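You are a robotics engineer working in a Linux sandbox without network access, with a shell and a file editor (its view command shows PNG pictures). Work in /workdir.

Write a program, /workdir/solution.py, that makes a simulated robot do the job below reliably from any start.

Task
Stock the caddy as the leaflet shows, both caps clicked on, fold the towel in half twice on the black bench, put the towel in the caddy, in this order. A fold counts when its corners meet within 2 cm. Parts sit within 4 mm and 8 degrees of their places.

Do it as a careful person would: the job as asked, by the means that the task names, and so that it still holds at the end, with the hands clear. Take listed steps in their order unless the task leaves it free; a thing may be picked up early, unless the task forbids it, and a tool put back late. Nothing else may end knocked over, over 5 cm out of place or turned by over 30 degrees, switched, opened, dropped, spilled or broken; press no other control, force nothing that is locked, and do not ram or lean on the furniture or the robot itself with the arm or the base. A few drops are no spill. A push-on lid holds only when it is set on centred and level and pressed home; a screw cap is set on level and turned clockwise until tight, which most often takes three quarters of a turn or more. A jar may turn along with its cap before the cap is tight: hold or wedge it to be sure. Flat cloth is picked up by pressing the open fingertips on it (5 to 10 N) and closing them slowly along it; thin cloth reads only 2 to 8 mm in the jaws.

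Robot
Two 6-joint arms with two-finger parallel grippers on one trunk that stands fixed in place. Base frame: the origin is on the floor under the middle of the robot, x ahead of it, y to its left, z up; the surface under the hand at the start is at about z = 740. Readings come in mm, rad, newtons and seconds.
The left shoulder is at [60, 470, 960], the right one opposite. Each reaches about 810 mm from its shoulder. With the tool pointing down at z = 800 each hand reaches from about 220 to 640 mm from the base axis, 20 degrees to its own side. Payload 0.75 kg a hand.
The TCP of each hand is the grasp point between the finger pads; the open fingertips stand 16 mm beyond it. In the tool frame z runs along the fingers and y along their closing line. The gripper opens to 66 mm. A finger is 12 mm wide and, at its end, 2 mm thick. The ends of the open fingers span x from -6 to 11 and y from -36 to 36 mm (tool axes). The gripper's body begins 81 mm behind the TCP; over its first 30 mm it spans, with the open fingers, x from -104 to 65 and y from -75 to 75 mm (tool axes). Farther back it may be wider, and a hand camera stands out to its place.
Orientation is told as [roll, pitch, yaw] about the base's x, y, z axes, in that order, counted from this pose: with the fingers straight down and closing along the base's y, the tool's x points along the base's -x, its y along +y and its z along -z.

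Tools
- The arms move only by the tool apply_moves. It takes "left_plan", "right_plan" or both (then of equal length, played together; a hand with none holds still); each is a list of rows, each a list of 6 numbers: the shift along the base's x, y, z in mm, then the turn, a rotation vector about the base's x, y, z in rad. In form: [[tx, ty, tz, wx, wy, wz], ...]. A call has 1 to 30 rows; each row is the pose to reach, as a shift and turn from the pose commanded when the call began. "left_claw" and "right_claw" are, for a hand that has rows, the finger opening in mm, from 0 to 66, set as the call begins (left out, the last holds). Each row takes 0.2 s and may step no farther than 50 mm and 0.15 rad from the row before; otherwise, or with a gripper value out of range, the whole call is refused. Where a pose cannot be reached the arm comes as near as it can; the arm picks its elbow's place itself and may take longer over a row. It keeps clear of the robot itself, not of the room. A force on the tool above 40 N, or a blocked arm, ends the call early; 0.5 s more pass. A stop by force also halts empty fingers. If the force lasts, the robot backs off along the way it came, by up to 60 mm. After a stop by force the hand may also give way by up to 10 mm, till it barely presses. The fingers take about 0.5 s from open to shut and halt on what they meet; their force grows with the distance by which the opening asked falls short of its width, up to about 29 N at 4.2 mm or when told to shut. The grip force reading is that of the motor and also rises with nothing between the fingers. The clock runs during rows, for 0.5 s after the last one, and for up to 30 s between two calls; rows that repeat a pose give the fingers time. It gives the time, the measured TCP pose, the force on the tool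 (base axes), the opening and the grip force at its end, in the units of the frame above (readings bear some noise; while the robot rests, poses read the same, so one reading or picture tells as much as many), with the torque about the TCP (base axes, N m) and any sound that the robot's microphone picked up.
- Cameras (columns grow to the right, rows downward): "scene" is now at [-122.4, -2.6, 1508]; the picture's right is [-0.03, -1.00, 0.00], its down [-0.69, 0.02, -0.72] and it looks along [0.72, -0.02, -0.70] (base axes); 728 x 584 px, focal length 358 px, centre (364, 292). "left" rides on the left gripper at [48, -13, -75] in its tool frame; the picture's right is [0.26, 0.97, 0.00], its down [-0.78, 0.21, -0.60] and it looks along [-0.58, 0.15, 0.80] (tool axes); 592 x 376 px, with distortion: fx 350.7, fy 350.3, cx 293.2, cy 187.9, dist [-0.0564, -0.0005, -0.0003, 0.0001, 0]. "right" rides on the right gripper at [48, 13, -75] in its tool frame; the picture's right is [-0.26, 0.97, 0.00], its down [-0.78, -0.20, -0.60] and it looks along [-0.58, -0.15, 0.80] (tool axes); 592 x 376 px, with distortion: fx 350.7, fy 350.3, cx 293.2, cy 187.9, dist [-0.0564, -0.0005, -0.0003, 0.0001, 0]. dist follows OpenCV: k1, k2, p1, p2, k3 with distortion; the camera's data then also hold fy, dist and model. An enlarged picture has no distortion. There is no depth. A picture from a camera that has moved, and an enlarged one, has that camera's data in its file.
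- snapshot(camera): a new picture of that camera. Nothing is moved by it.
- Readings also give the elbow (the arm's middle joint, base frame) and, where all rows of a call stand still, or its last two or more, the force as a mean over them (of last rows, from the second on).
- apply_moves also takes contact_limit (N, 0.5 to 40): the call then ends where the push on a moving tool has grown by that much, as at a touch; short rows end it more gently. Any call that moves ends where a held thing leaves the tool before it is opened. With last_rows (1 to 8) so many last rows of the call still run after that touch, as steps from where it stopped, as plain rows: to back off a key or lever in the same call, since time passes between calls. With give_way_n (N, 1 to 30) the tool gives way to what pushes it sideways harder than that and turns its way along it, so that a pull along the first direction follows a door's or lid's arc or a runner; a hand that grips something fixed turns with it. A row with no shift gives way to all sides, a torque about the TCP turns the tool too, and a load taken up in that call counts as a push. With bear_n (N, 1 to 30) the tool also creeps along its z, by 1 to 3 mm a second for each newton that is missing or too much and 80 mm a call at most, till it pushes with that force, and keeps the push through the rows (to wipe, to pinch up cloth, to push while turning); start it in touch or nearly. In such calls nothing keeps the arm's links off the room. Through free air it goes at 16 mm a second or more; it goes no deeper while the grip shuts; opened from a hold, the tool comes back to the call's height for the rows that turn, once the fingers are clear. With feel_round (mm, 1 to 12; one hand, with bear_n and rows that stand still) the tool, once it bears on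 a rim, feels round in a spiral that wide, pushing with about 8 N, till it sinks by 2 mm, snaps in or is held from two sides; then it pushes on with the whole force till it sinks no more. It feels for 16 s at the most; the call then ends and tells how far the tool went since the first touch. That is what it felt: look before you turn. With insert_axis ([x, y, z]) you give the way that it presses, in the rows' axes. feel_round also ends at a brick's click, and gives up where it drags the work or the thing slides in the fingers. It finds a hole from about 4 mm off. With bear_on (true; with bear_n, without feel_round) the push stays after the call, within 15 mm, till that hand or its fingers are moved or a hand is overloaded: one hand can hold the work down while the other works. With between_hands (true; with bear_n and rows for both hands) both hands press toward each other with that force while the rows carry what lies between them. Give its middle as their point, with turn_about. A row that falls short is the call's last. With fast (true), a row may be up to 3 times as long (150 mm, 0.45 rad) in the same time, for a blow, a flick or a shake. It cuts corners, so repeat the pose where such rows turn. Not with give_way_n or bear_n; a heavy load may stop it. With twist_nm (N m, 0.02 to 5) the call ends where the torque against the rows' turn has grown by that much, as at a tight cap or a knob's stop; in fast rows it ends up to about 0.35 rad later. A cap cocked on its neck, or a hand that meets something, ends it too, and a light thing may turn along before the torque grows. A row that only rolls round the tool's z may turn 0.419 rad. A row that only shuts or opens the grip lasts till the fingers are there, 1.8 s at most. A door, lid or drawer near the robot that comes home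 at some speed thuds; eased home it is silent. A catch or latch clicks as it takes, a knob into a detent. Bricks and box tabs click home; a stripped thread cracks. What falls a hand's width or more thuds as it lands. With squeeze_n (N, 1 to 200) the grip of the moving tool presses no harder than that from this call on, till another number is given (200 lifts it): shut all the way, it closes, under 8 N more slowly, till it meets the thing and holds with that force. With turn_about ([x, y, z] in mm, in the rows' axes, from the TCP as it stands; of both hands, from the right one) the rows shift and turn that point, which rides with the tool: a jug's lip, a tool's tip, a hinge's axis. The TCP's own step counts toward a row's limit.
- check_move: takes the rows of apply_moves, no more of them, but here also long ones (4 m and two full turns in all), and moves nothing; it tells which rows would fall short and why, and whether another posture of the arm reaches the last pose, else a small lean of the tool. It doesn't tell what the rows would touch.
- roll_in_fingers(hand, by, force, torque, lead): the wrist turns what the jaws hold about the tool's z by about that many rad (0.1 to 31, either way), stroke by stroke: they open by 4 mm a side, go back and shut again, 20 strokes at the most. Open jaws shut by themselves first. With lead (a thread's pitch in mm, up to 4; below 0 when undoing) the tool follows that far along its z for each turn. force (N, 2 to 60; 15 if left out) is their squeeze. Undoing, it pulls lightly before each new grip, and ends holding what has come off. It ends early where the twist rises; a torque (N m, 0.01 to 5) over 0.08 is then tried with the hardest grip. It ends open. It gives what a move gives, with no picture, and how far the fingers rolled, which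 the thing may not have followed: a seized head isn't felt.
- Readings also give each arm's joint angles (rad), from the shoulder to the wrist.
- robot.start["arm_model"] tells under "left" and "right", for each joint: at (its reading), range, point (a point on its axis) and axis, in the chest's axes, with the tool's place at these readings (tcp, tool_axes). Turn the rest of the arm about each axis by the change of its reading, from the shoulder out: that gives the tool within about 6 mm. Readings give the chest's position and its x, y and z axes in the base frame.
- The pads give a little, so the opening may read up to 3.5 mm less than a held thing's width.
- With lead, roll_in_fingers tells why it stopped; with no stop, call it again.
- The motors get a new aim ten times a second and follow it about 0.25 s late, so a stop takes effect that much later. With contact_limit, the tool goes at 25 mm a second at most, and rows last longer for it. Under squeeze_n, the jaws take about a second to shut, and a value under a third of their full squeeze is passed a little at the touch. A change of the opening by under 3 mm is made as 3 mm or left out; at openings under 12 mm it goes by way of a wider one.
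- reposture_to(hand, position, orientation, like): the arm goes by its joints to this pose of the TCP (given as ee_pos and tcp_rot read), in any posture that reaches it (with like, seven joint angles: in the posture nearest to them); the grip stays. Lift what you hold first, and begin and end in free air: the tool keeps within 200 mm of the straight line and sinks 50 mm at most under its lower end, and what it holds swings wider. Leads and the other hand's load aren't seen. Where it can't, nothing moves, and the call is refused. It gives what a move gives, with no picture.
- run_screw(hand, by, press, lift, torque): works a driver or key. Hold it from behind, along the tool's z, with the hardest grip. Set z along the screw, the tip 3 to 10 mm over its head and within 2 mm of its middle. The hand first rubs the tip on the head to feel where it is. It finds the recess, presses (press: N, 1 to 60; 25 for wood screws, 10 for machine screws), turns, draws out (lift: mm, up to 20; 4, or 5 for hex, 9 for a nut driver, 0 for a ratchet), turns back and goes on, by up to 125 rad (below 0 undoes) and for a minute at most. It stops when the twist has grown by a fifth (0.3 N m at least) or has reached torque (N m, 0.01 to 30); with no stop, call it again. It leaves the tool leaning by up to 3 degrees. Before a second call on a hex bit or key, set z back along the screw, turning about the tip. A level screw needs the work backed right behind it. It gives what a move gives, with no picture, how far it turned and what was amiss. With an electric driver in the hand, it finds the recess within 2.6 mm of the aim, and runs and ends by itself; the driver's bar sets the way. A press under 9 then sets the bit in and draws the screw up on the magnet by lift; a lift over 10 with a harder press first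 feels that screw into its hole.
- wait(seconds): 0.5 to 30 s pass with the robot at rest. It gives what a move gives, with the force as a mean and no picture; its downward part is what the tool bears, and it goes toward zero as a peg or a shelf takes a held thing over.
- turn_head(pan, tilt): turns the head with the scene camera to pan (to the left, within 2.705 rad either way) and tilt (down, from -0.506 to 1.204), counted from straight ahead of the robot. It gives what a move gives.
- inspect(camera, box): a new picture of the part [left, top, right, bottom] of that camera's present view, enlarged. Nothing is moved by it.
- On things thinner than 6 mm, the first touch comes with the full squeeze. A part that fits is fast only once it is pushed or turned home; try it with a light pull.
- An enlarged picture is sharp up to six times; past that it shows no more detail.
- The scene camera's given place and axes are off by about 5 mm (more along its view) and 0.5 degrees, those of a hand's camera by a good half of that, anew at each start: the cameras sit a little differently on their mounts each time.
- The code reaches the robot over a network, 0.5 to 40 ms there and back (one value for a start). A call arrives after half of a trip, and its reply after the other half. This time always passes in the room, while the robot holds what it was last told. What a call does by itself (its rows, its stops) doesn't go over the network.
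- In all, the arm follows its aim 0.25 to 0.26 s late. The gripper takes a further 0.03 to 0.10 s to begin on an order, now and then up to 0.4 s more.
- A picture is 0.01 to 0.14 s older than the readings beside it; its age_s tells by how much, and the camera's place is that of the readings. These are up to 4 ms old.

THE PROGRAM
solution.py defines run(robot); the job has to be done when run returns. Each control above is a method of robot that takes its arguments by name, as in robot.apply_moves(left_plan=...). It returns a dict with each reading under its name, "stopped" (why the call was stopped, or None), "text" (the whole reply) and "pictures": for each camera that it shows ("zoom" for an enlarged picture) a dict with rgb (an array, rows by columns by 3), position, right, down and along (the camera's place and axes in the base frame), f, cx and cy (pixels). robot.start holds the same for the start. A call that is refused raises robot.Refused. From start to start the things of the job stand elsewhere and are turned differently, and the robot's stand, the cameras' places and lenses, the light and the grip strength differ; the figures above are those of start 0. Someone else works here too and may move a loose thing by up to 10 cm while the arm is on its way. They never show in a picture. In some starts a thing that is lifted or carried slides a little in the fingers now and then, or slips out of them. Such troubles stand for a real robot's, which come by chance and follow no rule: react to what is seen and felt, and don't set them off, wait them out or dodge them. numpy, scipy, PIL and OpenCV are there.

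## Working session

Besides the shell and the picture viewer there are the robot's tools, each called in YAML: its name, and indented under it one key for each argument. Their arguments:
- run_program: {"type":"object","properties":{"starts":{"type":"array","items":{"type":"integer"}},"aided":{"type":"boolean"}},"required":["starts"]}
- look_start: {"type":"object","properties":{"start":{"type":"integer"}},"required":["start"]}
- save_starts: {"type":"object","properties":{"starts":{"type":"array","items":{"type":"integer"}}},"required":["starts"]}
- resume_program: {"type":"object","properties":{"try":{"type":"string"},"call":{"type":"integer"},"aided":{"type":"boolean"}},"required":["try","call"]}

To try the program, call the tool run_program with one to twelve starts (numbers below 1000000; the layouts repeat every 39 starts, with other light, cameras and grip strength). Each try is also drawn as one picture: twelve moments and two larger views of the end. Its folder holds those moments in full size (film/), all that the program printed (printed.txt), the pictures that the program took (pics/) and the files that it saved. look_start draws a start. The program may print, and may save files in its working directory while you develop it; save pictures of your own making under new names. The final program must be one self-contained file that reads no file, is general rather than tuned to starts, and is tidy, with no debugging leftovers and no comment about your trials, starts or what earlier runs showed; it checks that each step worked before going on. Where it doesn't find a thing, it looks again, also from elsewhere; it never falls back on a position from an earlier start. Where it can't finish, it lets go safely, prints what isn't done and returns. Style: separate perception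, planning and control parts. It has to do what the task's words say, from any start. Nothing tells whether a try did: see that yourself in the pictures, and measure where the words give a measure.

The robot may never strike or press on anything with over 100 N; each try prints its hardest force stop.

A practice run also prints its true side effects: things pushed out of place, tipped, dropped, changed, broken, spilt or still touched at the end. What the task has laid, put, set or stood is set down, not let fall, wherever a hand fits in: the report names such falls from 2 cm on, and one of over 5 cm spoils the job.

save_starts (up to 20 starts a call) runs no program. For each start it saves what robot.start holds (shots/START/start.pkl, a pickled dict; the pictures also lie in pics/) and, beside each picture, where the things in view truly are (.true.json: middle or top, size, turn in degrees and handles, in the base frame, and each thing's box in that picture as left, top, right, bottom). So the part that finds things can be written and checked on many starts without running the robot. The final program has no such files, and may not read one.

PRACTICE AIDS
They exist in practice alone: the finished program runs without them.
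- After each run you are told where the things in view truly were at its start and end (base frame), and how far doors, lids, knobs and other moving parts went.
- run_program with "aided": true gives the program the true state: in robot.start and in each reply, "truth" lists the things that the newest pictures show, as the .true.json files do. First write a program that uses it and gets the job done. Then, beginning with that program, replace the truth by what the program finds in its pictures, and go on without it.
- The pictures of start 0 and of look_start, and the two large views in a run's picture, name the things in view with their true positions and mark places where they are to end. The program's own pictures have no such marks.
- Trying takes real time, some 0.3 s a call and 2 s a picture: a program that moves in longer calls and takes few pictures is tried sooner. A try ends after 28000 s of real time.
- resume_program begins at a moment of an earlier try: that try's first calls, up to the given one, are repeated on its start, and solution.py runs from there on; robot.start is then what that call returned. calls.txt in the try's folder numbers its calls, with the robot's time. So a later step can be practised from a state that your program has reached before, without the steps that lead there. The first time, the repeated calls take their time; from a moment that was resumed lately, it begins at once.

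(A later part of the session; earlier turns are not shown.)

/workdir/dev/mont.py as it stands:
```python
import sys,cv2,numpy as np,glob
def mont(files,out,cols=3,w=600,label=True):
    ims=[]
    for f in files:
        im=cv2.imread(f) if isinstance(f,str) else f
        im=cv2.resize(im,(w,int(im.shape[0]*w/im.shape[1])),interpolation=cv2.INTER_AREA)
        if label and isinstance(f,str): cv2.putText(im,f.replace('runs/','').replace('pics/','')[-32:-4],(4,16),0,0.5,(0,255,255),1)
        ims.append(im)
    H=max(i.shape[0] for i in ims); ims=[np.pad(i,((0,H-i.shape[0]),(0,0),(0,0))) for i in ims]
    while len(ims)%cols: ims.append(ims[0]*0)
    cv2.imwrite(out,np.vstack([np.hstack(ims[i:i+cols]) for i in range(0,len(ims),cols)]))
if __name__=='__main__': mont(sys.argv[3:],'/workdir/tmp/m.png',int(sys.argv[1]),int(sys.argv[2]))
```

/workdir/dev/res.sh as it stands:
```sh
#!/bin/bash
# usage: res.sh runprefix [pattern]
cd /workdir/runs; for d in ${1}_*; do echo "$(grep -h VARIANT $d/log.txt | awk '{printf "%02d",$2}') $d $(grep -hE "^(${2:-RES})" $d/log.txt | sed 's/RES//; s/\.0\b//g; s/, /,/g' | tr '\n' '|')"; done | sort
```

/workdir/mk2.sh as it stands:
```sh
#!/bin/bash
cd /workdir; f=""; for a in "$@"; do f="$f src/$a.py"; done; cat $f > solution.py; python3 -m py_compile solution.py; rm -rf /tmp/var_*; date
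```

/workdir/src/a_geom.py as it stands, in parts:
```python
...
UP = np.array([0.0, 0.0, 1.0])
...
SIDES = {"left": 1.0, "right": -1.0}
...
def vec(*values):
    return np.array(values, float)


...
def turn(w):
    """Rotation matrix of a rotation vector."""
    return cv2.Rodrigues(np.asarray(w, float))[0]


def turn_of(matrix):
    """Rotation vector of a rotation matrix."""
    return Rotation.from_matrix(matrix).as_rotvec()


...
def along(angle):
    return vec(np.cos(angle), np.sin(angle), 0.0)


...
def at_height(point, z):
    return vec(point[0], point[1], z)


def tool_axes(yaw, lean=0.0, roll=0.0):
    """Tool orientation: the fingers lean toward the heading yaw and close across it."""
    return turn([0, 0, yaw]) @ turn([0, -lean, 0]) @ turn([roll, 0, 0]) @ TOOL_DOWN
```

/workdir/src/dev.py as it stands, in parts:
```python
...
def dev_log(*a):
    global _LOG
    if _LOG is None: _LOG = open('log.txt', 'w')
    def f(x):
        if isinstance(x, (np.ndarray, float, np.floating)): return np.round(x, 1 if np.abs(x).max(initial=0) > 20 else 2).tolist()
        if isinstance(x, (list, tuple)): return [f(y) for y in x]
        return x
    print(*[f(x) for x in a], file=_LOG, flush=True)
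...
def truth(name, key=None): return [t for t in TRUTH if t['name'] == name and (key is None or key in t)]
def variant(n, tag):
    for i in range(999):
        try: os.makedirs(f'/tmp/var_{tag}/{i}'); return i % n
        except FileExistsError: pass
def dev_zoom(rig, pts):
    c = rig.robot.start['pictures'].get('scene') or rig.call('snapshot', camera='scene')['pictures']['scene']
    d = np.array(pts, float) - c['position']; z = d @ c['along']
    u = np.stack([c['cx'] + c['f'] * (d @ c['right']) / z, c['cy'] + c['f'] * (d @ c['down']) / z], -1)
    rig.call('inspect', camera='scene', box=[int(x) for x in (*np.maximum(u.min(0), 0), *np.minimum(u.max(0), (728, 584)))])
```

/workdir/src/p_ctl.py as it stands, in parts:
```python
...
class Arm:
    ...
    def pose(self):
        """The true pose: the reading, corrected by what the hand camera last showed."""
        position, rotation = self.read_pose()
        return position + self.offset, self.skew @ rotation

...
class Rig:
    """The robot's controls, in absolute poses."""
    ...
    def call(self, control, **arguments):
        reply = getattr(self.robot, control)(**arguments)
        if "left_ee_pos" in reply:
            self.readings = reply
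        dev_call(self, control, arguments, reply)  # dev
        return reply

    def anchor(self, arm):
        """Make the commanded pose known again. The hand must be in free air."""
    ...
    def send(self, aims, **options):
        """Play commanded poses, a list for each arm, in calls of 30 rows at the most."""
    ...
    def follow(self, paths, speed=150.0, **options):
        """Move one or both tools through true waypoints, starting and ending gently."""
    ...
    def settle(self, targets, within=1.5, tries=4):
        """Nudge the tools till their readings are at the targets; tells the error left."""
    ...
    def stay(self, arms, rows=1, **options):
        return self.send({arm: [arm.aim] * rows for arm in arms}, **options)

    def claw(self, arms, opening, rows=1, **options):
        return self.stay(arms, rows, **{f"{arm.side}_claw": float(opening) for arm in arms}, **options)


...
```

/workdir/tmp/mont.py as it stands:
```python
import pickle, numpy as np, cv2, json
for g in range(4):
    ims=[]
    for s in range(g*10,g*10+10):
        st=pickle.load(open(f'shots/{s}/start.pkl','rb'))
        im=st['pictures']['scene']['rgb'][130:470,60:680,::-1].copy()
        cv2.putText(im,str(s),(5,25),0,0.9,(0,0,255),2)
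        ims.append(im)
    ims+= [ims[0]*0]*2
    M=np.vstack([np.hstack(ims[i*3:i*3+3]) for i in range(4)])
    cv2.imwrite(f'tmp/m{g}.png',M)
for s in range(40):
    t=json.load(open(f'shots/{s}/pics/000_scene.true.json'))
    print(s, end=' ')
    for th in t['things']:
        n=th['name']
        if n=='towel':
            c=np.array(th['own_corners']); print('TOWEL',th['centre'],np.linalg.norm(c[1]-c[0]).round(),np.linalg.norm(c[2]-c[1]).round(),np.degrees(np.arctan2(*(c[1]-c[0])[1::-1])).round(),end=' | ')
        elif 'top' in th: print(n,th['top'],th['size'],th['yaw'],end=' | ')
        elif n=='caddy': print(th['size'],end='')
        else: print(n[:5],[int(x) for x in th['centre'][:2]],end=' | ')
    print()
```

View /workdir/tmp/m.png

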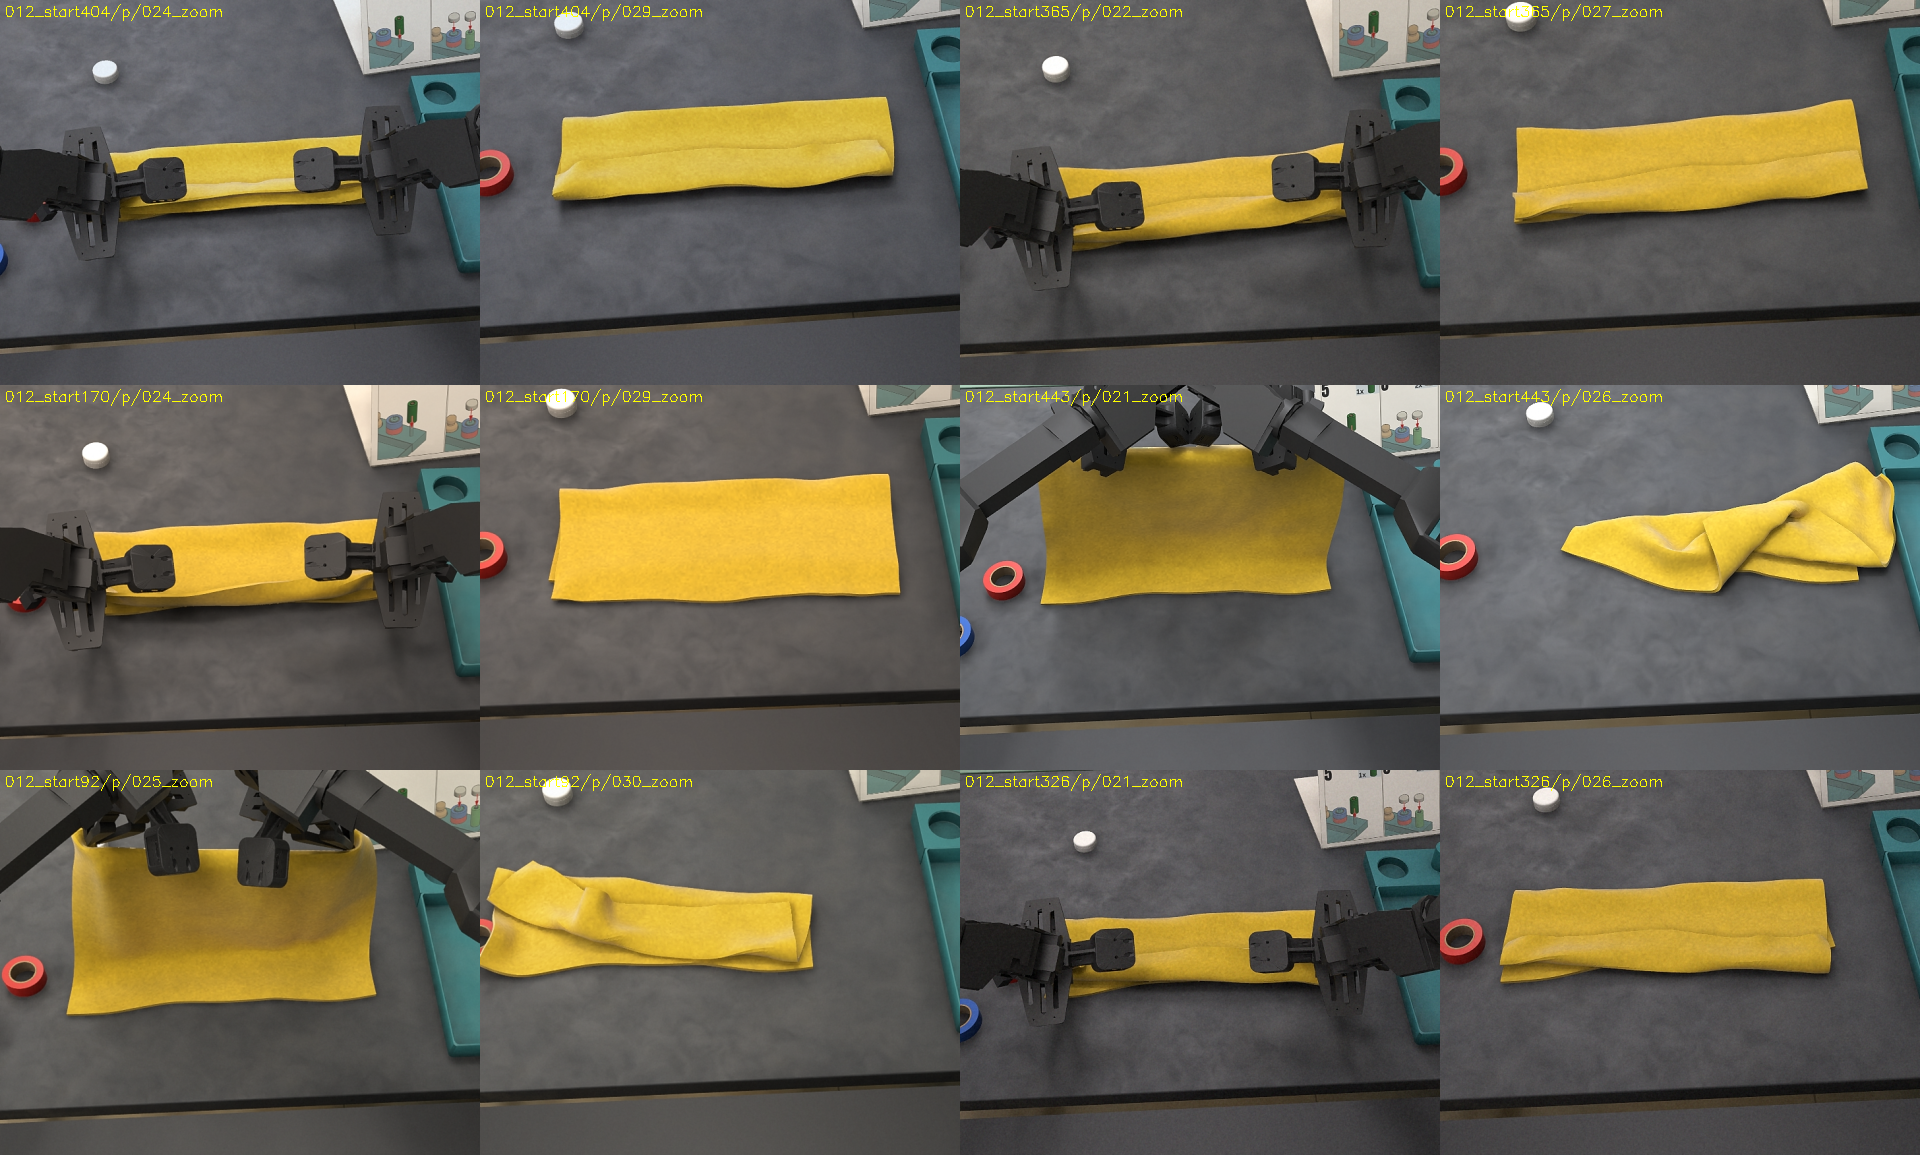

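```bash
cd /workdir
cat > src/x_scoop.py <<'E'
def corners(rig,tag=''):
    rig.call('snapshot',camera='scene'); t=truth('towel')[0]; C=np.array(t['own_corners']); dev_log('TOWEL',tag,C,t['top_z'],t['lies_open']); return C
def run(robot):
    rig=Rig(robot); v=variant(4,'f'); dev_log('VARIANT',v); d=np.radians
    A=list(rig.arms.values()); L,R=rig.left,rig.right; sg={L:1,R:-1}
    for a in A: rig.anchor(a)
    rho,op=[(25,30),(40,24),(52,22),(62,20)][v]
    O={a:turn([0,-d(rho),0])@tool_axes(-sg[a]*np.pi/2) for a in A}
    rig.follow({a:[(vec(400,SIDES[a.side]*200,880),O[a])] for a in A},speed=200)
    for k,(push,force,iny) in enumerate([(15,3,12),(25,3,12),(18,7,12),(18,2,60),(12,3,25)]):
        C=corners(rig); near={L:C[0],R:C[1]}; G={}
        for a in A:
            tip=O[a]@vec(2.5,-sg[a]*(op/2+1),16)
            G[a]=at_height(near[a]+[-14,-sg[a]*iny,0],748)-tip
        rig.follow({a:[(G[a]+20*UP,O[a]),(G[a],O[a])] for a in A},left_claw=op,right_claw=op)
        rig.settle({a:(G[a],O[a]) for a in A})
        rig.stay(A,5,bear_n=force,insert_axis=[0,0,-1])
        dev_log('touch',[a.pose()[0]-G[a] for a in A])
        rig.send({a:[(a.aim[0]+[(14+push)*i/12,0,0],a.aim[1]) for i in range(1,13)] for a in A},bear_n=force,insert_axis=[0,0,-1])
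        went=[a.pose()[0]-G[a] for a in A]
        rig.call('snapshot',camera='left'); C2=corners(rig)
        rig.claw(A,0,2)
        for i in range(2):
            if not rig.follow({a:[(G[a]+[30,0,40],O[a])] for a in A},speed=60)['stopped']: break
        C3=corners(rig)
        dev_log('RES',push,force,iny,'went',[w[0].round() for w in went],'pushed',(C2[0]-C[0])[::2],(C2[1]-C[1])[::2],'op',[a.opening for a in A],'corner',[(a.pose()[1].T@(c-a.pose()[0])).round() for a,c in zip(A,C3)])
        rig.call('snapshot',camera='left')
        rig.follow({a:[(G[a]+[22,0,8],O[a])] for a in A},speed=60)
        rig.claw(A,op)
        rig.follow({a:[(G[a]+[-20,0,10],O[a]),(G[a]+[-20,0,50],O[a])] for a in A})
        for a in A: rig.anchor(a)
E
./mk2.sh a_geom dev k_kin p_ctl x_scoop
```

```text
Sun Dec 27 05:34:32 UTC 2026
```

run_program:
  starts: [6,45,84,123]
  aided: true

```text
start 6: the program ran to its end; ended at 94 s after 89 calls; force stops 0; side effects: none; picture: runs/013_start6/film.png
truly, at the start (base frame, mm): round brush middle [699.0, 375.0, 768.0], turned -165.0 degrees; red tape roll middle [469.0, 461.0, 749.0], turned -81.0 degrees; blue tape roll middle [371.0, 435.0, 749.0], turned -178.0 degrees; waste bag roll middle [388.0, 283.0, 770.0], turned -157.0 degrees; peg cap middle [521.0, 365.0, 748.0], turned -179.0 degrees; peg cap middle [519.0, 273.0, 748.0], turned -126.0 degrees; towel middle [546.0, 5.0, 743.0], its own corners [[395.0, 214.0, 743.0], [394.0, -188.0, 743.0], [691.0, -198.0, 743.0], [691.0, 204.0, 743.0]], 100% lying open; black bench top [664.0, -30.0, 740.0], turned 0.0 degrees; caddy top [510.0, -375.0, 744.0], turned -90.0 degrees
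truly, at the end (base frame, mm): round brush middle [699.0, 375.0, 768.0], turned -165.0 degrees; red tape roll middle [469.0, 461.0, 749.0], turned -81.0 degrees; waste bag roll middle [388.0, 283.0, 770.0], turned -157.0 degrees; peg cap middle [521.0, 365.0, 748.0], turned -179.0 degrees; peg cap middle [519.0, 273.0, 748.0], turned -126.0 degrees; towel middle [548.0, 5.0, 743.0], its own corners [[400.0, 210.0, 743.0], [400.0, -184.0, 743.0], [691.0, -198.0, 743.0], [691.0, 204.0, 743.0]], 100% lying open; black bench top [664.0, -30.0, 740.0], turned 0.0 degrees; caddy top [510.0, -375.0, 744.0], turned -90.0 degrees; caddy middle [548.0, -375.0, 790.0], turned -90.0 degrees

start 45: the program ran to its end; ended at 89 s after 88 calls; force stops 0; side effects: none; picture: runs/013_start45/film.png
truly, at the start (base frame, mm): round brush middle [699.0, 375.0, 768.0], turned -165.0 degrees; red tape roll middle [469.0, 461.0, 749.0], turned -81.0 degrees; blue tape roll middle [371.0, 435.0, 749.0], turned -178.0 degrees; waste bag roll middle [388.0, 283.0, 770.0], turned -157.0 degrees; peg cap middle [521.0, 365.0, 748.0], turned -179.0 degrees; peg cap middle [519.0, 273.0, 748.0], turned -126.0 degrees; towel middle [546.0, 5.0, 743.0], its own corners [[395.0, 214.0, 743.0], [394.0, -188.0, 743.0], [691.0, -198.0, 743.0], [691.0, 204.0, 743.0]], 100% lying open; black bench top [664.0, -30.0, 740.0], turned 0.0 degrees; caddy top [510.0, -375.0, 744.0], turned -90.0 degrees
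truly, at the end (base frame, mm): round brush middle [699.0, 375.0, 768.0], turned -165.0 degrees; red tape roll middle [469.0, 461.0, 749.0], turned -81.0 degrees; waste bag roll middle [388.0, 283.0, 770.0], turned -157.0 degrees; peg cap middle [521.0, 365.0, 748.0], turned -179.0 degrees; peg cap middle [519.0, 273.0, 748.0], turned -126.0 degrees; towel middle [547.0, 6.0, 743.0], its own corners [[403.0, 215.0, 743.0], [396.0, -181.0, 743.0], [691.0, -198.0, 743.0], [691.0, 204.0, 743.0]], 100% lying open; black bench top [664.0, -30.0, 740.0], turned 0.0 degrees; caddy top [510.0, -375.0, 744.0], turned -90.0 degrees; caddy middle [548.0, -375.0, 790.0], turned -90.0 degrees

start 84: the program ran to its end; ended at 92 s after 94 calls; force stops 0; side effects: none; picture: runs/013_start84/film.png
truly, at the start (base frame, mm): round brush middle [699.0, 375.0, 768.0], turned -165.0 degrees; red tape roll middle [469.0, 461.0, 749.0], turned -81.0 degrees; blue tape roll middle [371.0, 435.0, 749.0], turned -178.0 degrees; waste bag roll middle [388.0, 283.0, 770.0], turned -157.0 degrees; peg cap middle [521.0, 365.0, 748.0], turned -179.0 degrees; peg cap middle [519.0, 273.0, 748.0], turned -126.0 degrees; towel middle [546.0, 5.0, 743.0], its own corners [[395.0, 214.0, 743.0], [394.0, -188.0, 743.0], [691.0, -198.0, 743.0], [691.0, 204.0, 743.0]], 100% lying open; black bench top [664.0, -30.0, 740.0], turned 0.0 degrees; caddy top [510.0, -375.0, 744.0], turned -90.0 degrees
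truly, at the end (base frame, mm): round brush middle [699.0, 375.0, 768.0], turned -165.0 degrees; red tape roll middle [469.0, 461.0, 749.0], turned -81.0 degrees; blue tape roll middle [371.0, 435.0, 749.0], turned -178.0 degrees; waste bag roll middle [388.0, 283.0, 770.0], turned -157.0 degrees; peg cap middle [519.0, 273.0, 748.0], turned -126.0 degrees; towel middle [534.0, 4.0, 743.0], its own corners [[370.0, 198.0, 744.0], [393.0, -191.0, 744.0], [690.0, -190.0, 743.0], [655.0, 208.0, 743.0]], 100% lying open; black bench top [664.0, -30.0, 740.0], turned 0.0 degrees; caddy middle [548.0, -375.0, 790.0], turned -90.0 degrees

start 123: the program ran to its end; ended at 94 s after 95 calls; force stops 1, the hardest at 40 N; side effects: none; picture: runs/013_start123/film.png
truly, at the start (base frame, mm): round brush middle [699.0, 375.0, 768.0], turned -165.0 degrees; red tape roll middle [469.0, 461.0, 749.0], turned -81.0 degrees; blue tape roll middle [371.0, 435.0, 749.0], turned -178.0 degrees; waste bag roll middle [388.0, 283.0, 770.0], turned -157.0 degrees; peg cap middle [521.0, 365.0, 748.0], turned -179.0 degrees; peg cap middle [519.0, 273.0, 748.0], turned -126.0 degrees; towel middle [546.0, 5.0, 743.0], its own corners [[395.0, 214.0, 743.0], [394.0, -188.0, 743.0], [691.0, -198.0, 743.0], [691.0, 204.0, 743.0]], 100% lying open; black bench top [664.0, -30.0, 740.0], turned 0.0 degrees; caddy top [510.0, -375.0, 744.0], turned -90.0 degrees
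truly, at the end (base frame, mm): round brush middle [699.0, 375.0, 768.0], turned -165.0 degrees; red tape roll middle [469.0, 461.0, 749.0], turned -81.0 degrees; blue tape roll middle [371.0, 435.0, 749.0], turned -178.0 degrees; waste bag roll middle [388.0, 283.0, 770.0], turned -157.0 degrees; peg cap middle [521.0, 365.0, 748.0], turned -179.0 degrees; peg cap middle [519.0, 273.0, 748.0], turned -126.0 degrees; towel middle [540.0, 0.0, 743.0], its own corners [[379.0, 197.0, 744.0], [401.0, -195.0, 747.0], [688.0, -197.0, 743.0], [676.0, 205.0, 743.0]], 100% lying open; black bench top [664.0, -30.0, 740.0], turned 0.0 degrees; caddy top [510.0, -375.0, 744.0], turned -90.0 degrees; caddy middle [548.0, -375.0, 790.0], turned -90.0 degrees
```

```bash
cd /workdir; dev/res.sh 013 | tr '|' '\n'; grep -h "^touch" runs/013*/log.txt | head -20 | tr '\n' ' '; python3 dev/mont.py 6 320 $(dev/res.sh 013 | awk '{print $2}' | while read d; do ls runs/$d/p/*left.png | head -6; done)
```

```text
00 013_start84  15 3 12 went [23,22] pushed [9,0] [8,0] op [2.9,2.4] corner [[11,-5,24],[12,2,5]]
 25 3 12 went [33,34] pushed [24,0] [18,1] op [1.8,2.6] corner [[8,-3,18],[20,1,10]]
 18 7 12 went [28,23] pushed [13,2] [10,0] op [4.2,2.6] corner [[14,-4,15],[12,2,5]]
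 18 2 60 went [25,32] pushed [3,0] [6,0] op [4,0] corner [[47,-27,11],[56,48,43]]
 12 3 25 went [26,20] pushed [6,5] [7,0] op [4.4,2.6] corner [[28,-7,10],[28,2,6]]

01 013_start123  15 3 12 went [21,18] pushed [6,0] [3,0] op [0,2.3] corner [[10,-57,39],[9,3,21]]
 25 3 12 went [26,37] pushed [13,0] [10,10] op [2.2,2.6] corner [[10,-6,19],[13,3,-4]]
 18 7 12 went [22,24] pushed [7,-2] [4,7] op [0,2.6] corner [[18,-58,41],[15,4,2]]
 18 2 60 went [26,20] pushed [3,-1] [0,-1] op [0,2.6] corner [[52,-53,36],[61,14,25]]
 12 3 25 went [24,20] pushed [8,0] [4,-2] op [0,0] corner [[29,-55,41],[29,53,43]]

02 013_start6  15 3 12 went [26,20] pushed [17,0] [3,0] op [0,0] corner [[15,-59,33],[10,55,28]]
 25 3 12 went [29,38] pushed [17,0] [23,3] op [0,0] corner [[15,-60,33],[9,57,32]]
 18 7 12 went [22,24] pushed [9,0] [4,0] op [0,0] corner [[18,-61,28],[17,56,32]]
 18 2 60 went [26,26] pushed [4,0] [0,0] op [0,0] corner [[60,-58,26],[62,55,26]]
 12 3 25 went [18,19] pushed [4,0] [1,0] op [0,0] corner [[26,-54,30],[27,54,29]]

03 013_start45  15 3 12 went [23,25] pushed [10,1] [7,1] op [0,0] corner [[11,-57,26],[10,55,22]]
 25 3 12 went [38,30] pushed [27,1] [10,0] op [2.6,0] corner [[8,-6,14],[6,56,20]]
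 18 7 12 went [21,21] pushed [10,0] [1,0] op [0,0] corner [[14,-57,24],[11,55,24]]
 18 2 60 went [27,24] pushed [1,0] [-3,0] op [2.2,0] corner [[56,-24,3],[58,57,16]]
 12 3 25 went [22,22] pushed [11,0] [3,0] op [0,0] corner [[28,-57,22],[27,57,22]]

touch [[-0.57, 0.8, -3.71], [-0.67, -0.8, -6.81]] touch [[-0.57, 0.5, -3.81], [0.93, 0.2, -0.61]] touch [[1.53, -0.8, -3.71], [1.33, 0.8, -7.11]] touch [[-0.67, -0.3, -3.41], [-0.47, -0.8, -7.71]] touch [[-0.67, -0.9, -3.31], [0.83, 0.0, -6.41]] touch [[-1.64, -0.2, -2.42], [-0.44, -0.6, -2.62]] touch [[0.26, -0.6, -2.12], [-0.94, -0.8, -5.32]] touch [[-1.24, -1.2, -3.02], [-0.74, -1.2, -5.62]] touch [[-0.04, 0.0, -0.52], [-0.34, -1.1, -6.22]] touch [[0.06, -0.1, -2.02], [0.16, -1.7, -4.92]] touch [[0.52, -0.9, -2.71], [-0.98, -0.3, -6.11]] touch [[0.72, 1.2, -2.91], [-0.38, -1.2, -6.11]] touch [[-0.28, 1.2, -3.41], [-0.68, -1.6, -6.71]] touch [[-0.08, 0.0, -2.11], [-0.18, -1.4, -5.91]] touch [[-0.78, -0.3, -2.61], [-0.18, -1.3, -6.61]] touch [[0.16, 0.5, -6.06], [1.36, 1.9, 0.34]] touch [[-0.44, 1.7, -6.06], [2.06, 3.6, -1.16]] touch [[1.06, -0.1, -6.26], [0.56, -1.2, -8.16]] touch [[-0.04, 1.4, -5.66], [2.76, 2.9, 1.54]] touch [[3.86, -2.6, 1.44], [-0.14, -1.3, -7.96]] 
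```

View /workdir/tmp/m.png

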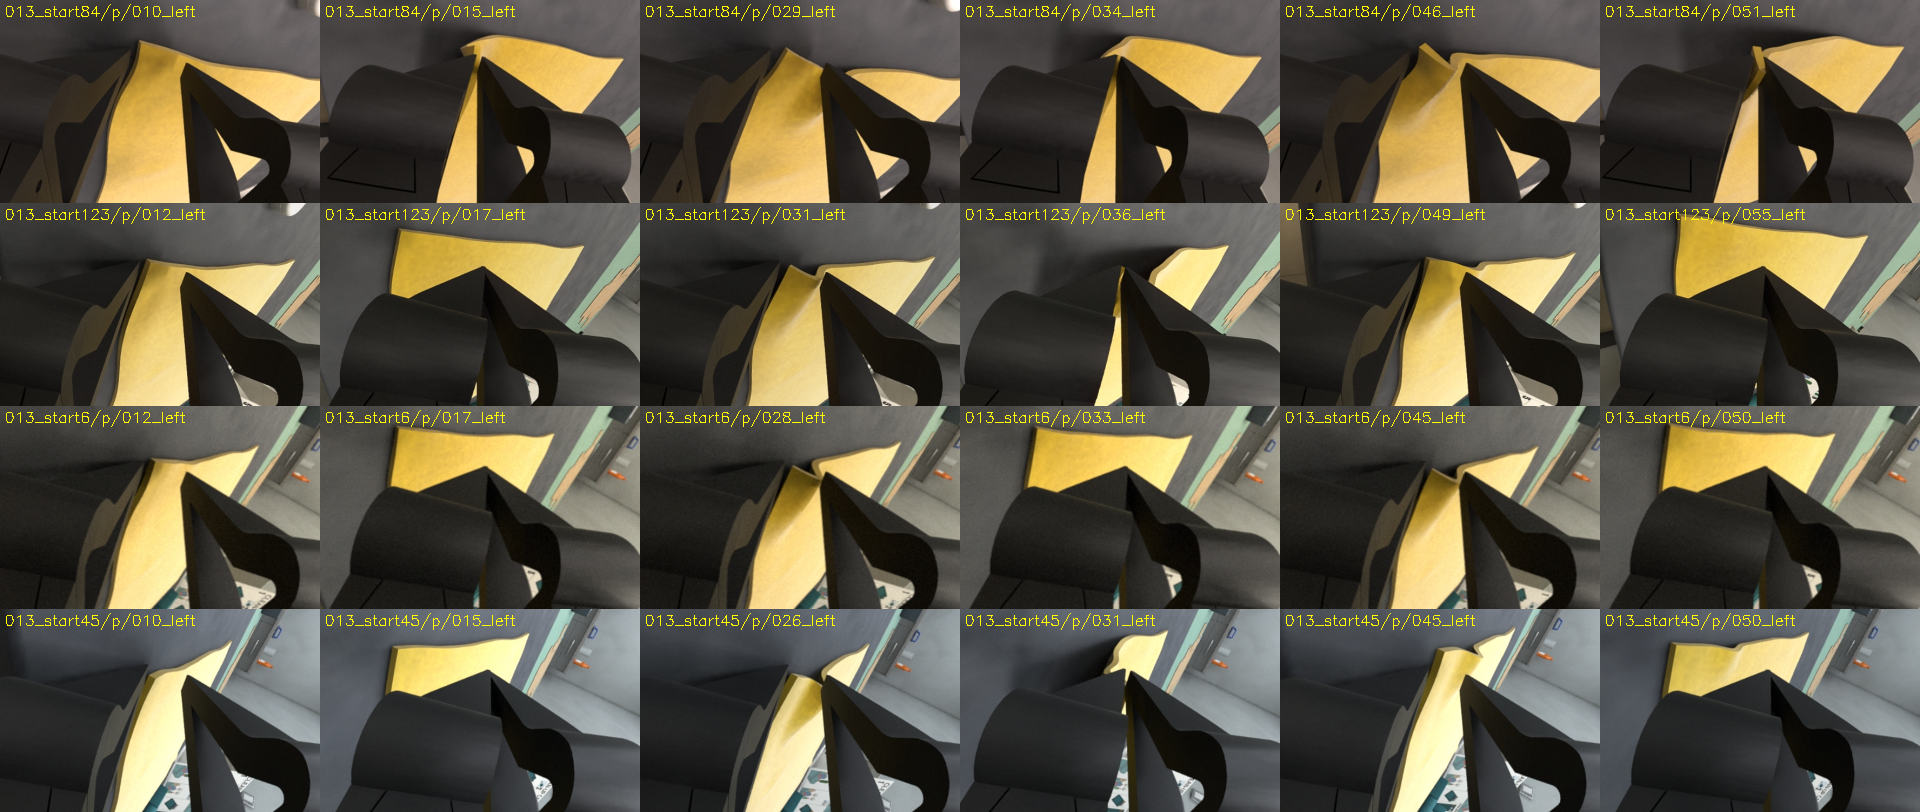

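```bash
cd /workdir
cat > src/x_fold1.py <<'E'
def corners(rig,tag=''):
    rig.call('snapshot',camera='scene'); t=truth('towel')[0]; C=np.array(t['own_corners']); dev_log('TOWEL',tag,C,t['top_z'],t['lies_open']); return C
def fold1(rig,v):
    A=list(rig.arms.values()); d=np.radians
    for a in A: rig.anchor(a)
    rig.follow({a:[(vec(380,SIDES[a.side]*300,930),tool_axes(0))] for a in A},speed=200)
    C=corners(rig); full=[[260,280,740],[260,-280,740],[650,280,800],[650,-280,800]]
    L,R=rig.left,rig.right
    far={R:C[2],L:C[3]}; near={R:C[1],L:C[0]}; sg={L:1,R:-1}
    # closing heading, lean, rho, opening, inner reach, inset, rise, end tip height, end tilt, follow
    V=[(0,0,5,44,34,14,55,15,0,0),(0,0,5,44,34,14,55,15,25,0),(0,0,5,44,28,14,55,25,25,1),(25,25,5,44,34,14,55,15,25,0),
       (45,20,5,44,38,4,55,15,25,0),(90,30,5,44,32,12,55,15,25,0)]
    hd,lean,rho,op,reach,inset,rise,end,tilt,fol=V[v]; dev_log('RES',V[v])
    G={};O={}
    for a in A:
        s=sg[a]; n=along(s*d(hd)); e=far[a]+(vec(0,-s*inset,0) if hd<=45 else vec(-inset,0,0))
        O[a]=turn(np.cross(UP,n)*d(rho))@tool_axes(-s*d(90-hd),d(lean))
        G[a]=at_height(e+n*(op/2-reach),754)-O[a]@vec(2.5+8*np.sign(lean),0,16)
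    rig.follow({a:[(G[a]+20*UP,O[a]),(G[a],O[a])] for a in A},left_claw=op,right_claw=op)
    rig.settle({a:(G[a],O[a]) for a in A})
    rig.follow({a:[(G[a]-7*UP,O[a])] for a in A})
    rig.stay(A,5,bear_n=6,insert_axis=[0,0,-1]); dev_log('RES touch',[a.pose()[0]-G[a] for a in A])
    rig.call('snapshot',camera='left')
    rig.claw(A,0,8,bear_n=6,squeeze_n=6,insert_axis=[0,0,-1]); rig.claw(A,0,1,squeeze_n=200)
    P={a:a.pose()[0] for a in A}
    rig.follow({a:[(P[a]+[-5,0,25],O[a])] for a in A},speed=60)
    dev_log('RES op',[a.opening for a in A])
    if min(a.opening for a in A)<1.5: return
    for a in A: rig.anchor(a)
    rig.call('snapshot',camera='left')
    F={a:turn([0,-d(tilt),0])@tool_axes(-sg[a]*np.pi/2) for a in A}
    tip={a:a.pose()[0]+a.pose()[1]@vec(2.5,0,16) for a in A}
    E={a:at_height(near[a]+[reach,-sg[a]*14,0],746+end) for a in A}
    def arc(a,t):
        r=turn(min(1,t*1.6)*turn_of(F[a]@O[a].T))@O[a]; p=tip[a]+(E[a]-tip[a])*t
        p[2]=np.interp(t,[0,.15,.45,.85,1],[tip[a][2],746+rise,746+rise,746+end+3,746+end]); return p-r@vec(2.5,0,16),r
    rig.follow({a:[arc(a,t) for t in np.linspace(.05,1,20)] for a in A},speed=90)
    dev_zoom(rig,full); C=corners(rig,'end'); dev_log('RES held',C[3]-E[L],C[2]-E[R],'near moved',C[0]-near[L],C[1]-near[R]); rig.call('snapshot',camera='left')
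    rig.claw(A,[30,12][fol],2)
    C=corners(rig,'open'); dev_log('RES opened',C[3]-C[0],C[2]-C[1])
    rig.follow({a:[(a.pose()[0]+[-60,0,6],a.pose()[1]),(a.pose()[0]+[-60,0,50],a.pose()[1]),(vec(330,sg[a]*420,950),tool_axes(0))] for a in A})
    dev_zoom(rig,[[230,260,740],[230,-260,740],[470,260,760],[470,-260,760]]); C=corners(rig,'done'); dev_log('RES ERR',C[3]-C[0],C[2]-C[1])
def run(robot):
    rig=Rig(robot); v=variant(6,'f'); dev_log('VARIANT',v); fold1(rig,v)
E
./mk2.sh a_geom dev k_kin p_ctl x_fold1
```

```text
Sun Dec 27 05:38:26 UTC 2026
```

run_program:
  starts: [9,48,87,126,165,204]
  aided: true

```text
start 9: the program ran to its end; ended at 28 s after 26 calls; force stops 0; side effects: none; picture: runs/014_start9/film.png
truly, at the start (base frame, mm): round brush middle [609.0, 299.0, 768.0], turned 67.0 degrees; red tape roll middle [354.0, 438.0, 749.0], turned -143.0 degrees; blue tape roll middle [387.0, 243.0, 749.0], turned 163.0 degrees; waste bag roll middle [280.0, 439.0, 770.0], turned -11.0 degrees; peg cap middle [248.0, 339.0, 748.0], turned 49.0 degrees; peg cap middle [434.0, 389.0, 748.0], turned -149.0 degrees; towel middle [452.0, -9.0, 743.0], its own corners [[294.0, 196.0, 743.0], [305.0, -206.0, 743.0], [602.0, -208.0, 743.0], [591.0, 194.0, 743.0]], 100% lying open; black bench top [514.0, -30.0, 740.0], turned 0.0 degrees; caddy top [360.0, -375.0, 744.0], turned -90.0 degrees; caddy middle [398.0, -375.0, 790.0], turned -90.0 degrees
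truly, at the end (base frame, mm): round brush middle [609.0, 299.0, 768.0], turned 67.0 degrees; red tape roll middle [354.0, 438.0, 749.0], turned -143.0 degrees; blue tape roll middle [387.0, 243.0, 749.0], turned 163.0 degrees; waste bag roll middle [280.0, 439.0, 770.0], turned -11.0 degrees; peg cap middle [248.0, 339.0, 748.0], turned 49.0 degrees; peg cap middle [434.0, 389.0, 748.0], turned -149.0 degrees; towel middle [368.0, -5.0, 746.0], its own corners [[296.0, 199.0, 743.0], [321.0, -199.0, 743.0], [316.0, -213.0, 745.0], [285.0, 165.0, 763.0]], 54% lying open; black bench top [514.0, -30.0, 740.0], turned 0.0 degrees; caddy middle [398.0, -375.0, 790.0], turned -90.0 degrees; leaflet middle [718.0, -282.0, 873.0], turned -89.0 degrees

start 48: the program ran to its end; ended at 29 s after 15 calls; force stops 0; side effects: none; picture: runs/014_start48/film.png
truly, at the start (base frame, mm): round brush middle [609.0, 299.0, 768.0], turned 67.0 degrees; red tape roll middle [354.0, 438.0, 749.0], turned -143.0 degrees; blue tape roll middle [387.0, 243.0, 749.0], turned 163.0 degrees; waste bag roll middle [280.0, 439.0, 770.0], turned -11.0 degrees; peg cap middle [248.0, 339.0, 748.0], turned 49.0 degrees; peg cap middle [434.0, 389.0, 748.0], turned -149.0 degrees; towel middle [452.0, -9.0, 743.0], its own corners [[294.0, 196.0, 743.0], [305.0, -206.0, 743.0], [602.0, -208.0, 743.0], [591.0, 194.0, 743.0]], 100% lying open; black bench top [514.0, -30.0, 740.0], turned 0.0 degrees; caddy top [360.0, -375.0, 744.0], turned -90.0 degrees; caddy middle [398.0, -375.0, 790.0], turned -90.0 degrees; leaflet middle [714.0, -281.0, 873.0], turned -88.0 degrees
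truly, at the end (base frame, mm): round brush middle [609.0, 299.0, 768.0], turned 67.0 degrees; red tape roll middle [354.0, 438.0, 749.0], turned -143.0 degrees; blue tape roll middle [387.0, 243.0, 749.0], turned 163.0 degrees; waste bag roll middle [280.0, 439.0, 770.0], turned -11.0 degrees; peg cap middle [248.0, 339.0, 748.0], turned 49.0 degrees; peg cap middle [434.0, 389.0, 748.0], turned -149.0 degrees; towel middle [452.0, -9.0, 743.0], its own corners [[294.0, 196.0, 743.0], [305.0, -206.0, 743.0], [602.0, -208.0, 743.0], [591.0, 194.0, 743.0]], 100% lying open; black bench top [514.0, -30.0, 740.0], turned 0.0 degrees; caddy top [360.0, -375.0, 744.0], turned -90.0 degrees; leaflet middle [714.0, -281.0, 873.0], turned -88.0 degrees; caddy middle [398.0, -375.0, 790.0], turned -90.0 degrees; leaflet middle [951.0, -415.0, 873.0], turned 90.0 degrees

start 87: the program ran to its end; ended at 32 s after 15 calls; force stops 0; side effects: none; picture: runs/014_start87/film.png
truly, at the start (base frame, mm): round brush middle [609.0, 299.0, 768.0], turned 67.0 degrees; red tape roll middle [354.0, 438.0, 749.0], turned -143.0 degrees; blue tape roll middle [387.0, 243.0, 749.0], turned 163.0 degrees; waste bag roll middle [280.0, 439.0, 770.0], turned -11.0 degrees; peg cap middle [248.0, 339.0, 748.0], turned 49.0 degrees; peg cap middle [434.0, 389.0, 748.0], turned -149.0 degrees; towel middle [452.0, -9.0, 743.0], its own corners [[294.0, 196.0, 743.0], [305.0, -206.0, 743.0], [602.0, -208.0, 743.0], [591.0, 194.0, 743.0]], 100% lying open; black bench top [514.0, -30.0, 740.0], turned 0.0 degrees; caddy top [360.0, -375.0, 744.0], turned -90.0 degrees; caddy middle [398.0, -375.0, 790.0], turned -90.0 degrees
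truly, at the end (base frame, mm): round brush middle [609.0, 299.0, 768.0], turned 67.0 degrees; red tape roll middle [354.0, 438.0, 749.0], turned -143.0 degrees; blue tape roll middle [387.0, 243.0, 749.0], turned 163.0 degrees; waste bag roll middle [280.0, 439.0, 770.0], turned -11.0 degrees; peg cap middle [248.0, 339.0, 748.0], turned 49.0 degrees; peg cap middle [434.0, 389.0, 748.0], turned -149.0 degrees; towel middle [452.0, -9.0, 743.0], its own corners [[294.0, 196.0, 743.0], [305.0, -206.0, 743.0], [602.0, -208.0, 743.0], [591.0, 194.0, 743.0]], 100% lying open; black bench top [514.0, -30.0, 740.0], turned 0.0 degrees; caddy top [360.0, -375.0, 744.0], turned -90.0 degrees; leaflet middle [714.0, -281.0, 873.0], turned -88.0 degrees; caddy middle [398.0, -375.0, 790.0], turned -90.0 degrees; leaflet middle [951.0, -415.0, 873.0], turned 90.0 degrees

start 126: the program ran to its end; ended at 29 s after 15 calls; force stops 0; side effects: none; picture: runs/014_start126/film.png
truly, at the start (base frame, mm): round brush middle [609.0, 299.0, 768.0], turned 67.0 degrees; red tape roll middle [354.0, 438.0, 749.0], turned -143.0 degrees; blue tape roll middle [387.0, 243.0, 749.0], turned 163.0 degrees; waste bag roll middle [280.0, 439.0, 770.0], turned -11.0 degrees; peg cap middle [248.0, 339.0, 748.0], turned 49.0 degrees; peg cap middle [434.0, 389.0, 748.0], turned -149.0 degrees; towel middle [452.0, -9.0, 743.0], its own corners [[294.0, 196.0, 743.0], [305.0, -206.0, 743.0], [602.0, -208.0, 743.0], [591.0, 194.0, 743.0]], 100% lying open; black bench top [514.0, -30.0, 740.0], turned 0.0 degrees; caddy top [360.0, -375.0, 744.0], turned -90.0 degrees; caddy middle [398.0, -375.0, 790.0], turned -90.0 degrees
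truly, at the end (base frame, mm): round brush middle [609.0, 299.0, 768.0], turned 67.0 degrees; red tape roll middle [354.0, 438.0, 749.0], turned -143.0 degrees; blue tape roll middle [387.0, 243.0, 749.0], turned 163.0 degrees; waste bag roll middle [280.0, 439.0, 770.0], turned -11.0 degrees; peg cap middle [248.0, 339.0, 748.0], turned 49.0 degrees; peg cap middle [434.0, 389.0, 748.0], turned -149.0 degrees; towel middle [452.0, -9.0, 743.0], its own corners [[294.0, 196.0, 743.0], [305.0, -206.0, 743.0], [602.0, -208.0, 743.0], [591.0, 194.0, 743.0]], 100% lying open; black bench top [514.0, -30.0, 740.0], turned 0.0 degrees; caddy top [360.0, -375.0, 744.0], turned -90.0 degrees; leaflet middle [714.0, -281.0, 873.0], turned -88.0 degrees; caddy middle [398.0, -375.0, 790.0], turned -90.0 degrees; leaflet middle [951.0, -415.0, 873.0], turned 90.0 degrees

start 165: the program ran to its end; ended at 17 s after 11 calls; force stops 0; side effects: caddy towel is still touched; picture: runs/014_start165/film.png
truly, at the start (base frame, mm): round brush middle [609.0, 299.0, 768.0], turned 67.0 degrees; red tape roll middle [354.0, 438.0, 749.0], turned -143.0 degrees; blue tape roll middle [387.0, 243.0, 749.0], turned 163.0 degrees; waste bag roll middle [280.0, 439.0, 770.0], turned -11.0 degrees; peg cap middle [248.0, 339.0, 748.0], turned 49.0 degrees; peg cap middle [434.0, 389.0, 748.0], turned -149.0 degrees; towel middle [452.0, -9.0, 743.0], its own corners [[294.0, 196.0, 743.0], [305.0, -206.0, 743.0], [602.0, -208.0, 743.0], [591.0, 194.0, 743.0]], 100% lying open; black bench top [514.0, -30.0, 740.0], turned 0.0 degrees; caddy top [360.0, -375.0, 744.0], turned -90.0 degrees; caddy middle [398.0, -375.0, 790.0], turned -90.0 degrees
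truly, at the end (base frame, mm): round brush middle [609.0, 299.0, 768.0], turned 67.0 degrees; red tape roll middle [354.0, 438.0, 749.0], turned -143.0 degrees; blue tape roll middle [387.0, 243.0, 749.0], turned 163.0 degrees; waste bag roll middle [280.0, 439.0, 770.0], turned -11.0 degrees; peg cap middle [248.0, 339.0, 748.0], turned 49.0 degrees; peg cap middle [434.0, 389.0, 748.0], turned -149.0 degrees; towel middle [455.0, -3.0, 743.0], its own corners [[300.0, 200.0, 743.0], [310.0, -203.0, 743.0], [606.0, -192.0, 743.0], [577.0, 177.0, 760.0]], 100% lying open; black bench top [514.0, -30.0, 740.0], turned 0.0 degrees; caddy top [360.0, -375.0, 744.0], turned -90.0 degrees; leaflet middle [714.0, -281.0, 873.0], turned -88.0 degrees; caddy middle [398.0, -375.0, 790.0], turned -90.0 degrees; leaflet middle [951.0, -415.0, 873.0], turned 90.0 degrees

start 204: the program ran to its end; ended at 25 s after 23 calls; force stops 0; side effects: none; picture: runs/014_start204/film.png
truly, at the start (base frame, mm): round brush middle [609.0, 299.0, 768.0], turned 67.0 degrees; red tape roll middle [354.0, 438.0, 749.0], turned -143.0 degrees; blue tape roll middle [387.0, 243.0, 749.0], turned 163.0 degrees; waste bag roll middle [280.0, 439.0, 770.0], turned -11.0 degrees; peg cap middle [248.0, 339.0, 748.0], turned 49.0 degrees; peg cap middle [434.0, 389.0, 748.0], turned -149.0 degrees; towel middle [452.0, -9.0, 743.0], its own corners [[294.0, 196.0, 743.0], [305.0, -206.0, 743.0], [602.0, -208.0, 743.0], [591.0, 194.0, 743.0]], 100% lying open; black bench top [514.0, -30.0, 740.0], turned 0.0 degrees; caddy top [360.0, -375.0, 744.0], turned -90.0 degrees; caddy middle [398.0, -375.0, 790.0], turned -90.0 degrees; leaflet middle [714.0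, -281.0, 873.0], turned -88.0 degrees
truly, at the end (base frame, mm): round brush middle [609.0, 299.0, 768.0], turned 67.0 degrees; red tape roll middle [354.0, 438.0, 749.0], turned -143.0 degrees; blue tape roll middle [387.0, 243.0, 749.0], turned 163.0 degrees; waste bag roll middle [280.0, 439.0, 770.0], turned -11.0 degrees; peg cap middle [248.0, 339.0, 748.0], turned 49.0 degrees; peg cap middle [434.0, 389.0, 748.0], turned -149.0 degrees; towel middle [367.0, 11.0, 747.0], its own corners [[302.0, 209.0, 743.0], [311.0, -185.0, 743.0], [348.0, -168.0, 767.0], [347.0, 199.0, 755.0]], 46% lying open; black bench top [514.0, -30.0, 740.0], turned 0.0 degrees; caddy middle [398.0, -375.0, 790.0], turned -90.0 degrees; leaflet middle [719.0, -281.0, 873.0], turned -89.0 degrees
```

```bash
cd /workdir; dev/res.sh 014; python3 dev/mont.py 5 380 $(dev/res.sh 014 | awk '{print $2}' | while read d; do ls runs/$d/p/*left.png runs/$d/p/*zoom.png; done)
```

```text
00 014_start126  [0,0,5,44,34,14,55,15,0,0]| touch [[-6.6,5,99.8],[1.8,0.2,101.6]]| op [0,0]|
01 014_start48  [0,0,5,44,34,14,55,15,25,0]| touch [[-7.8,4.2,100.5],[1.1,1.2,101.2]]| op [0,0]|
02 014_start87  [0,0,5,44,28,14,55,25,25,1]| touch [[6.6,-3.4,100.3],[6.9,4,78.7]]| op [0,0]|
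03 014_start204  [25,25,5,44,34,14,55,15,25,0]| touch [[2.32,-0.13,-12.27],[1.72,0.33,-10.37]]| op [3.9,2.7]| held [-2,-1,11] [-7,0,11] near moved [7,9,0] [11,9,0]| opened [45,-10,12] [37,17,24]| ERR [45,-10,12] [37,17,24]|
04 014_start9  [45,20,5,44,38,4,55,15,25,0]| touch [[-0.94,-1.03,-12.46],[-0.54,0.13,-15.56]]| op [4.2,3]| held [-3,-6,12] [-5,-6,7] near moved [5,11,0] [14,10,0]| opened [26,-45,35] [9,-12,21]| ERR [-11,-34,20] [-5,-14,2]|
05 014_start165  [90,30,5,44,32,12,55,15,25,0]| touch [[2.91,-2.27,-13.13],[0.91,0.97,-10.83]]| op [3.3,0]|ls: cannot access 'runs/014_start126/p/*zoom.png': No such file or directory
ls: cannot access 'runs/014_start48/p/*zoom.png': No such file or directory
ls: cannot access 'runs/014_start87/p/*zoom.png': No such file or directory
ls: cannot access 'runs/014_start165/p/*zoom.png': No such file or directory
```

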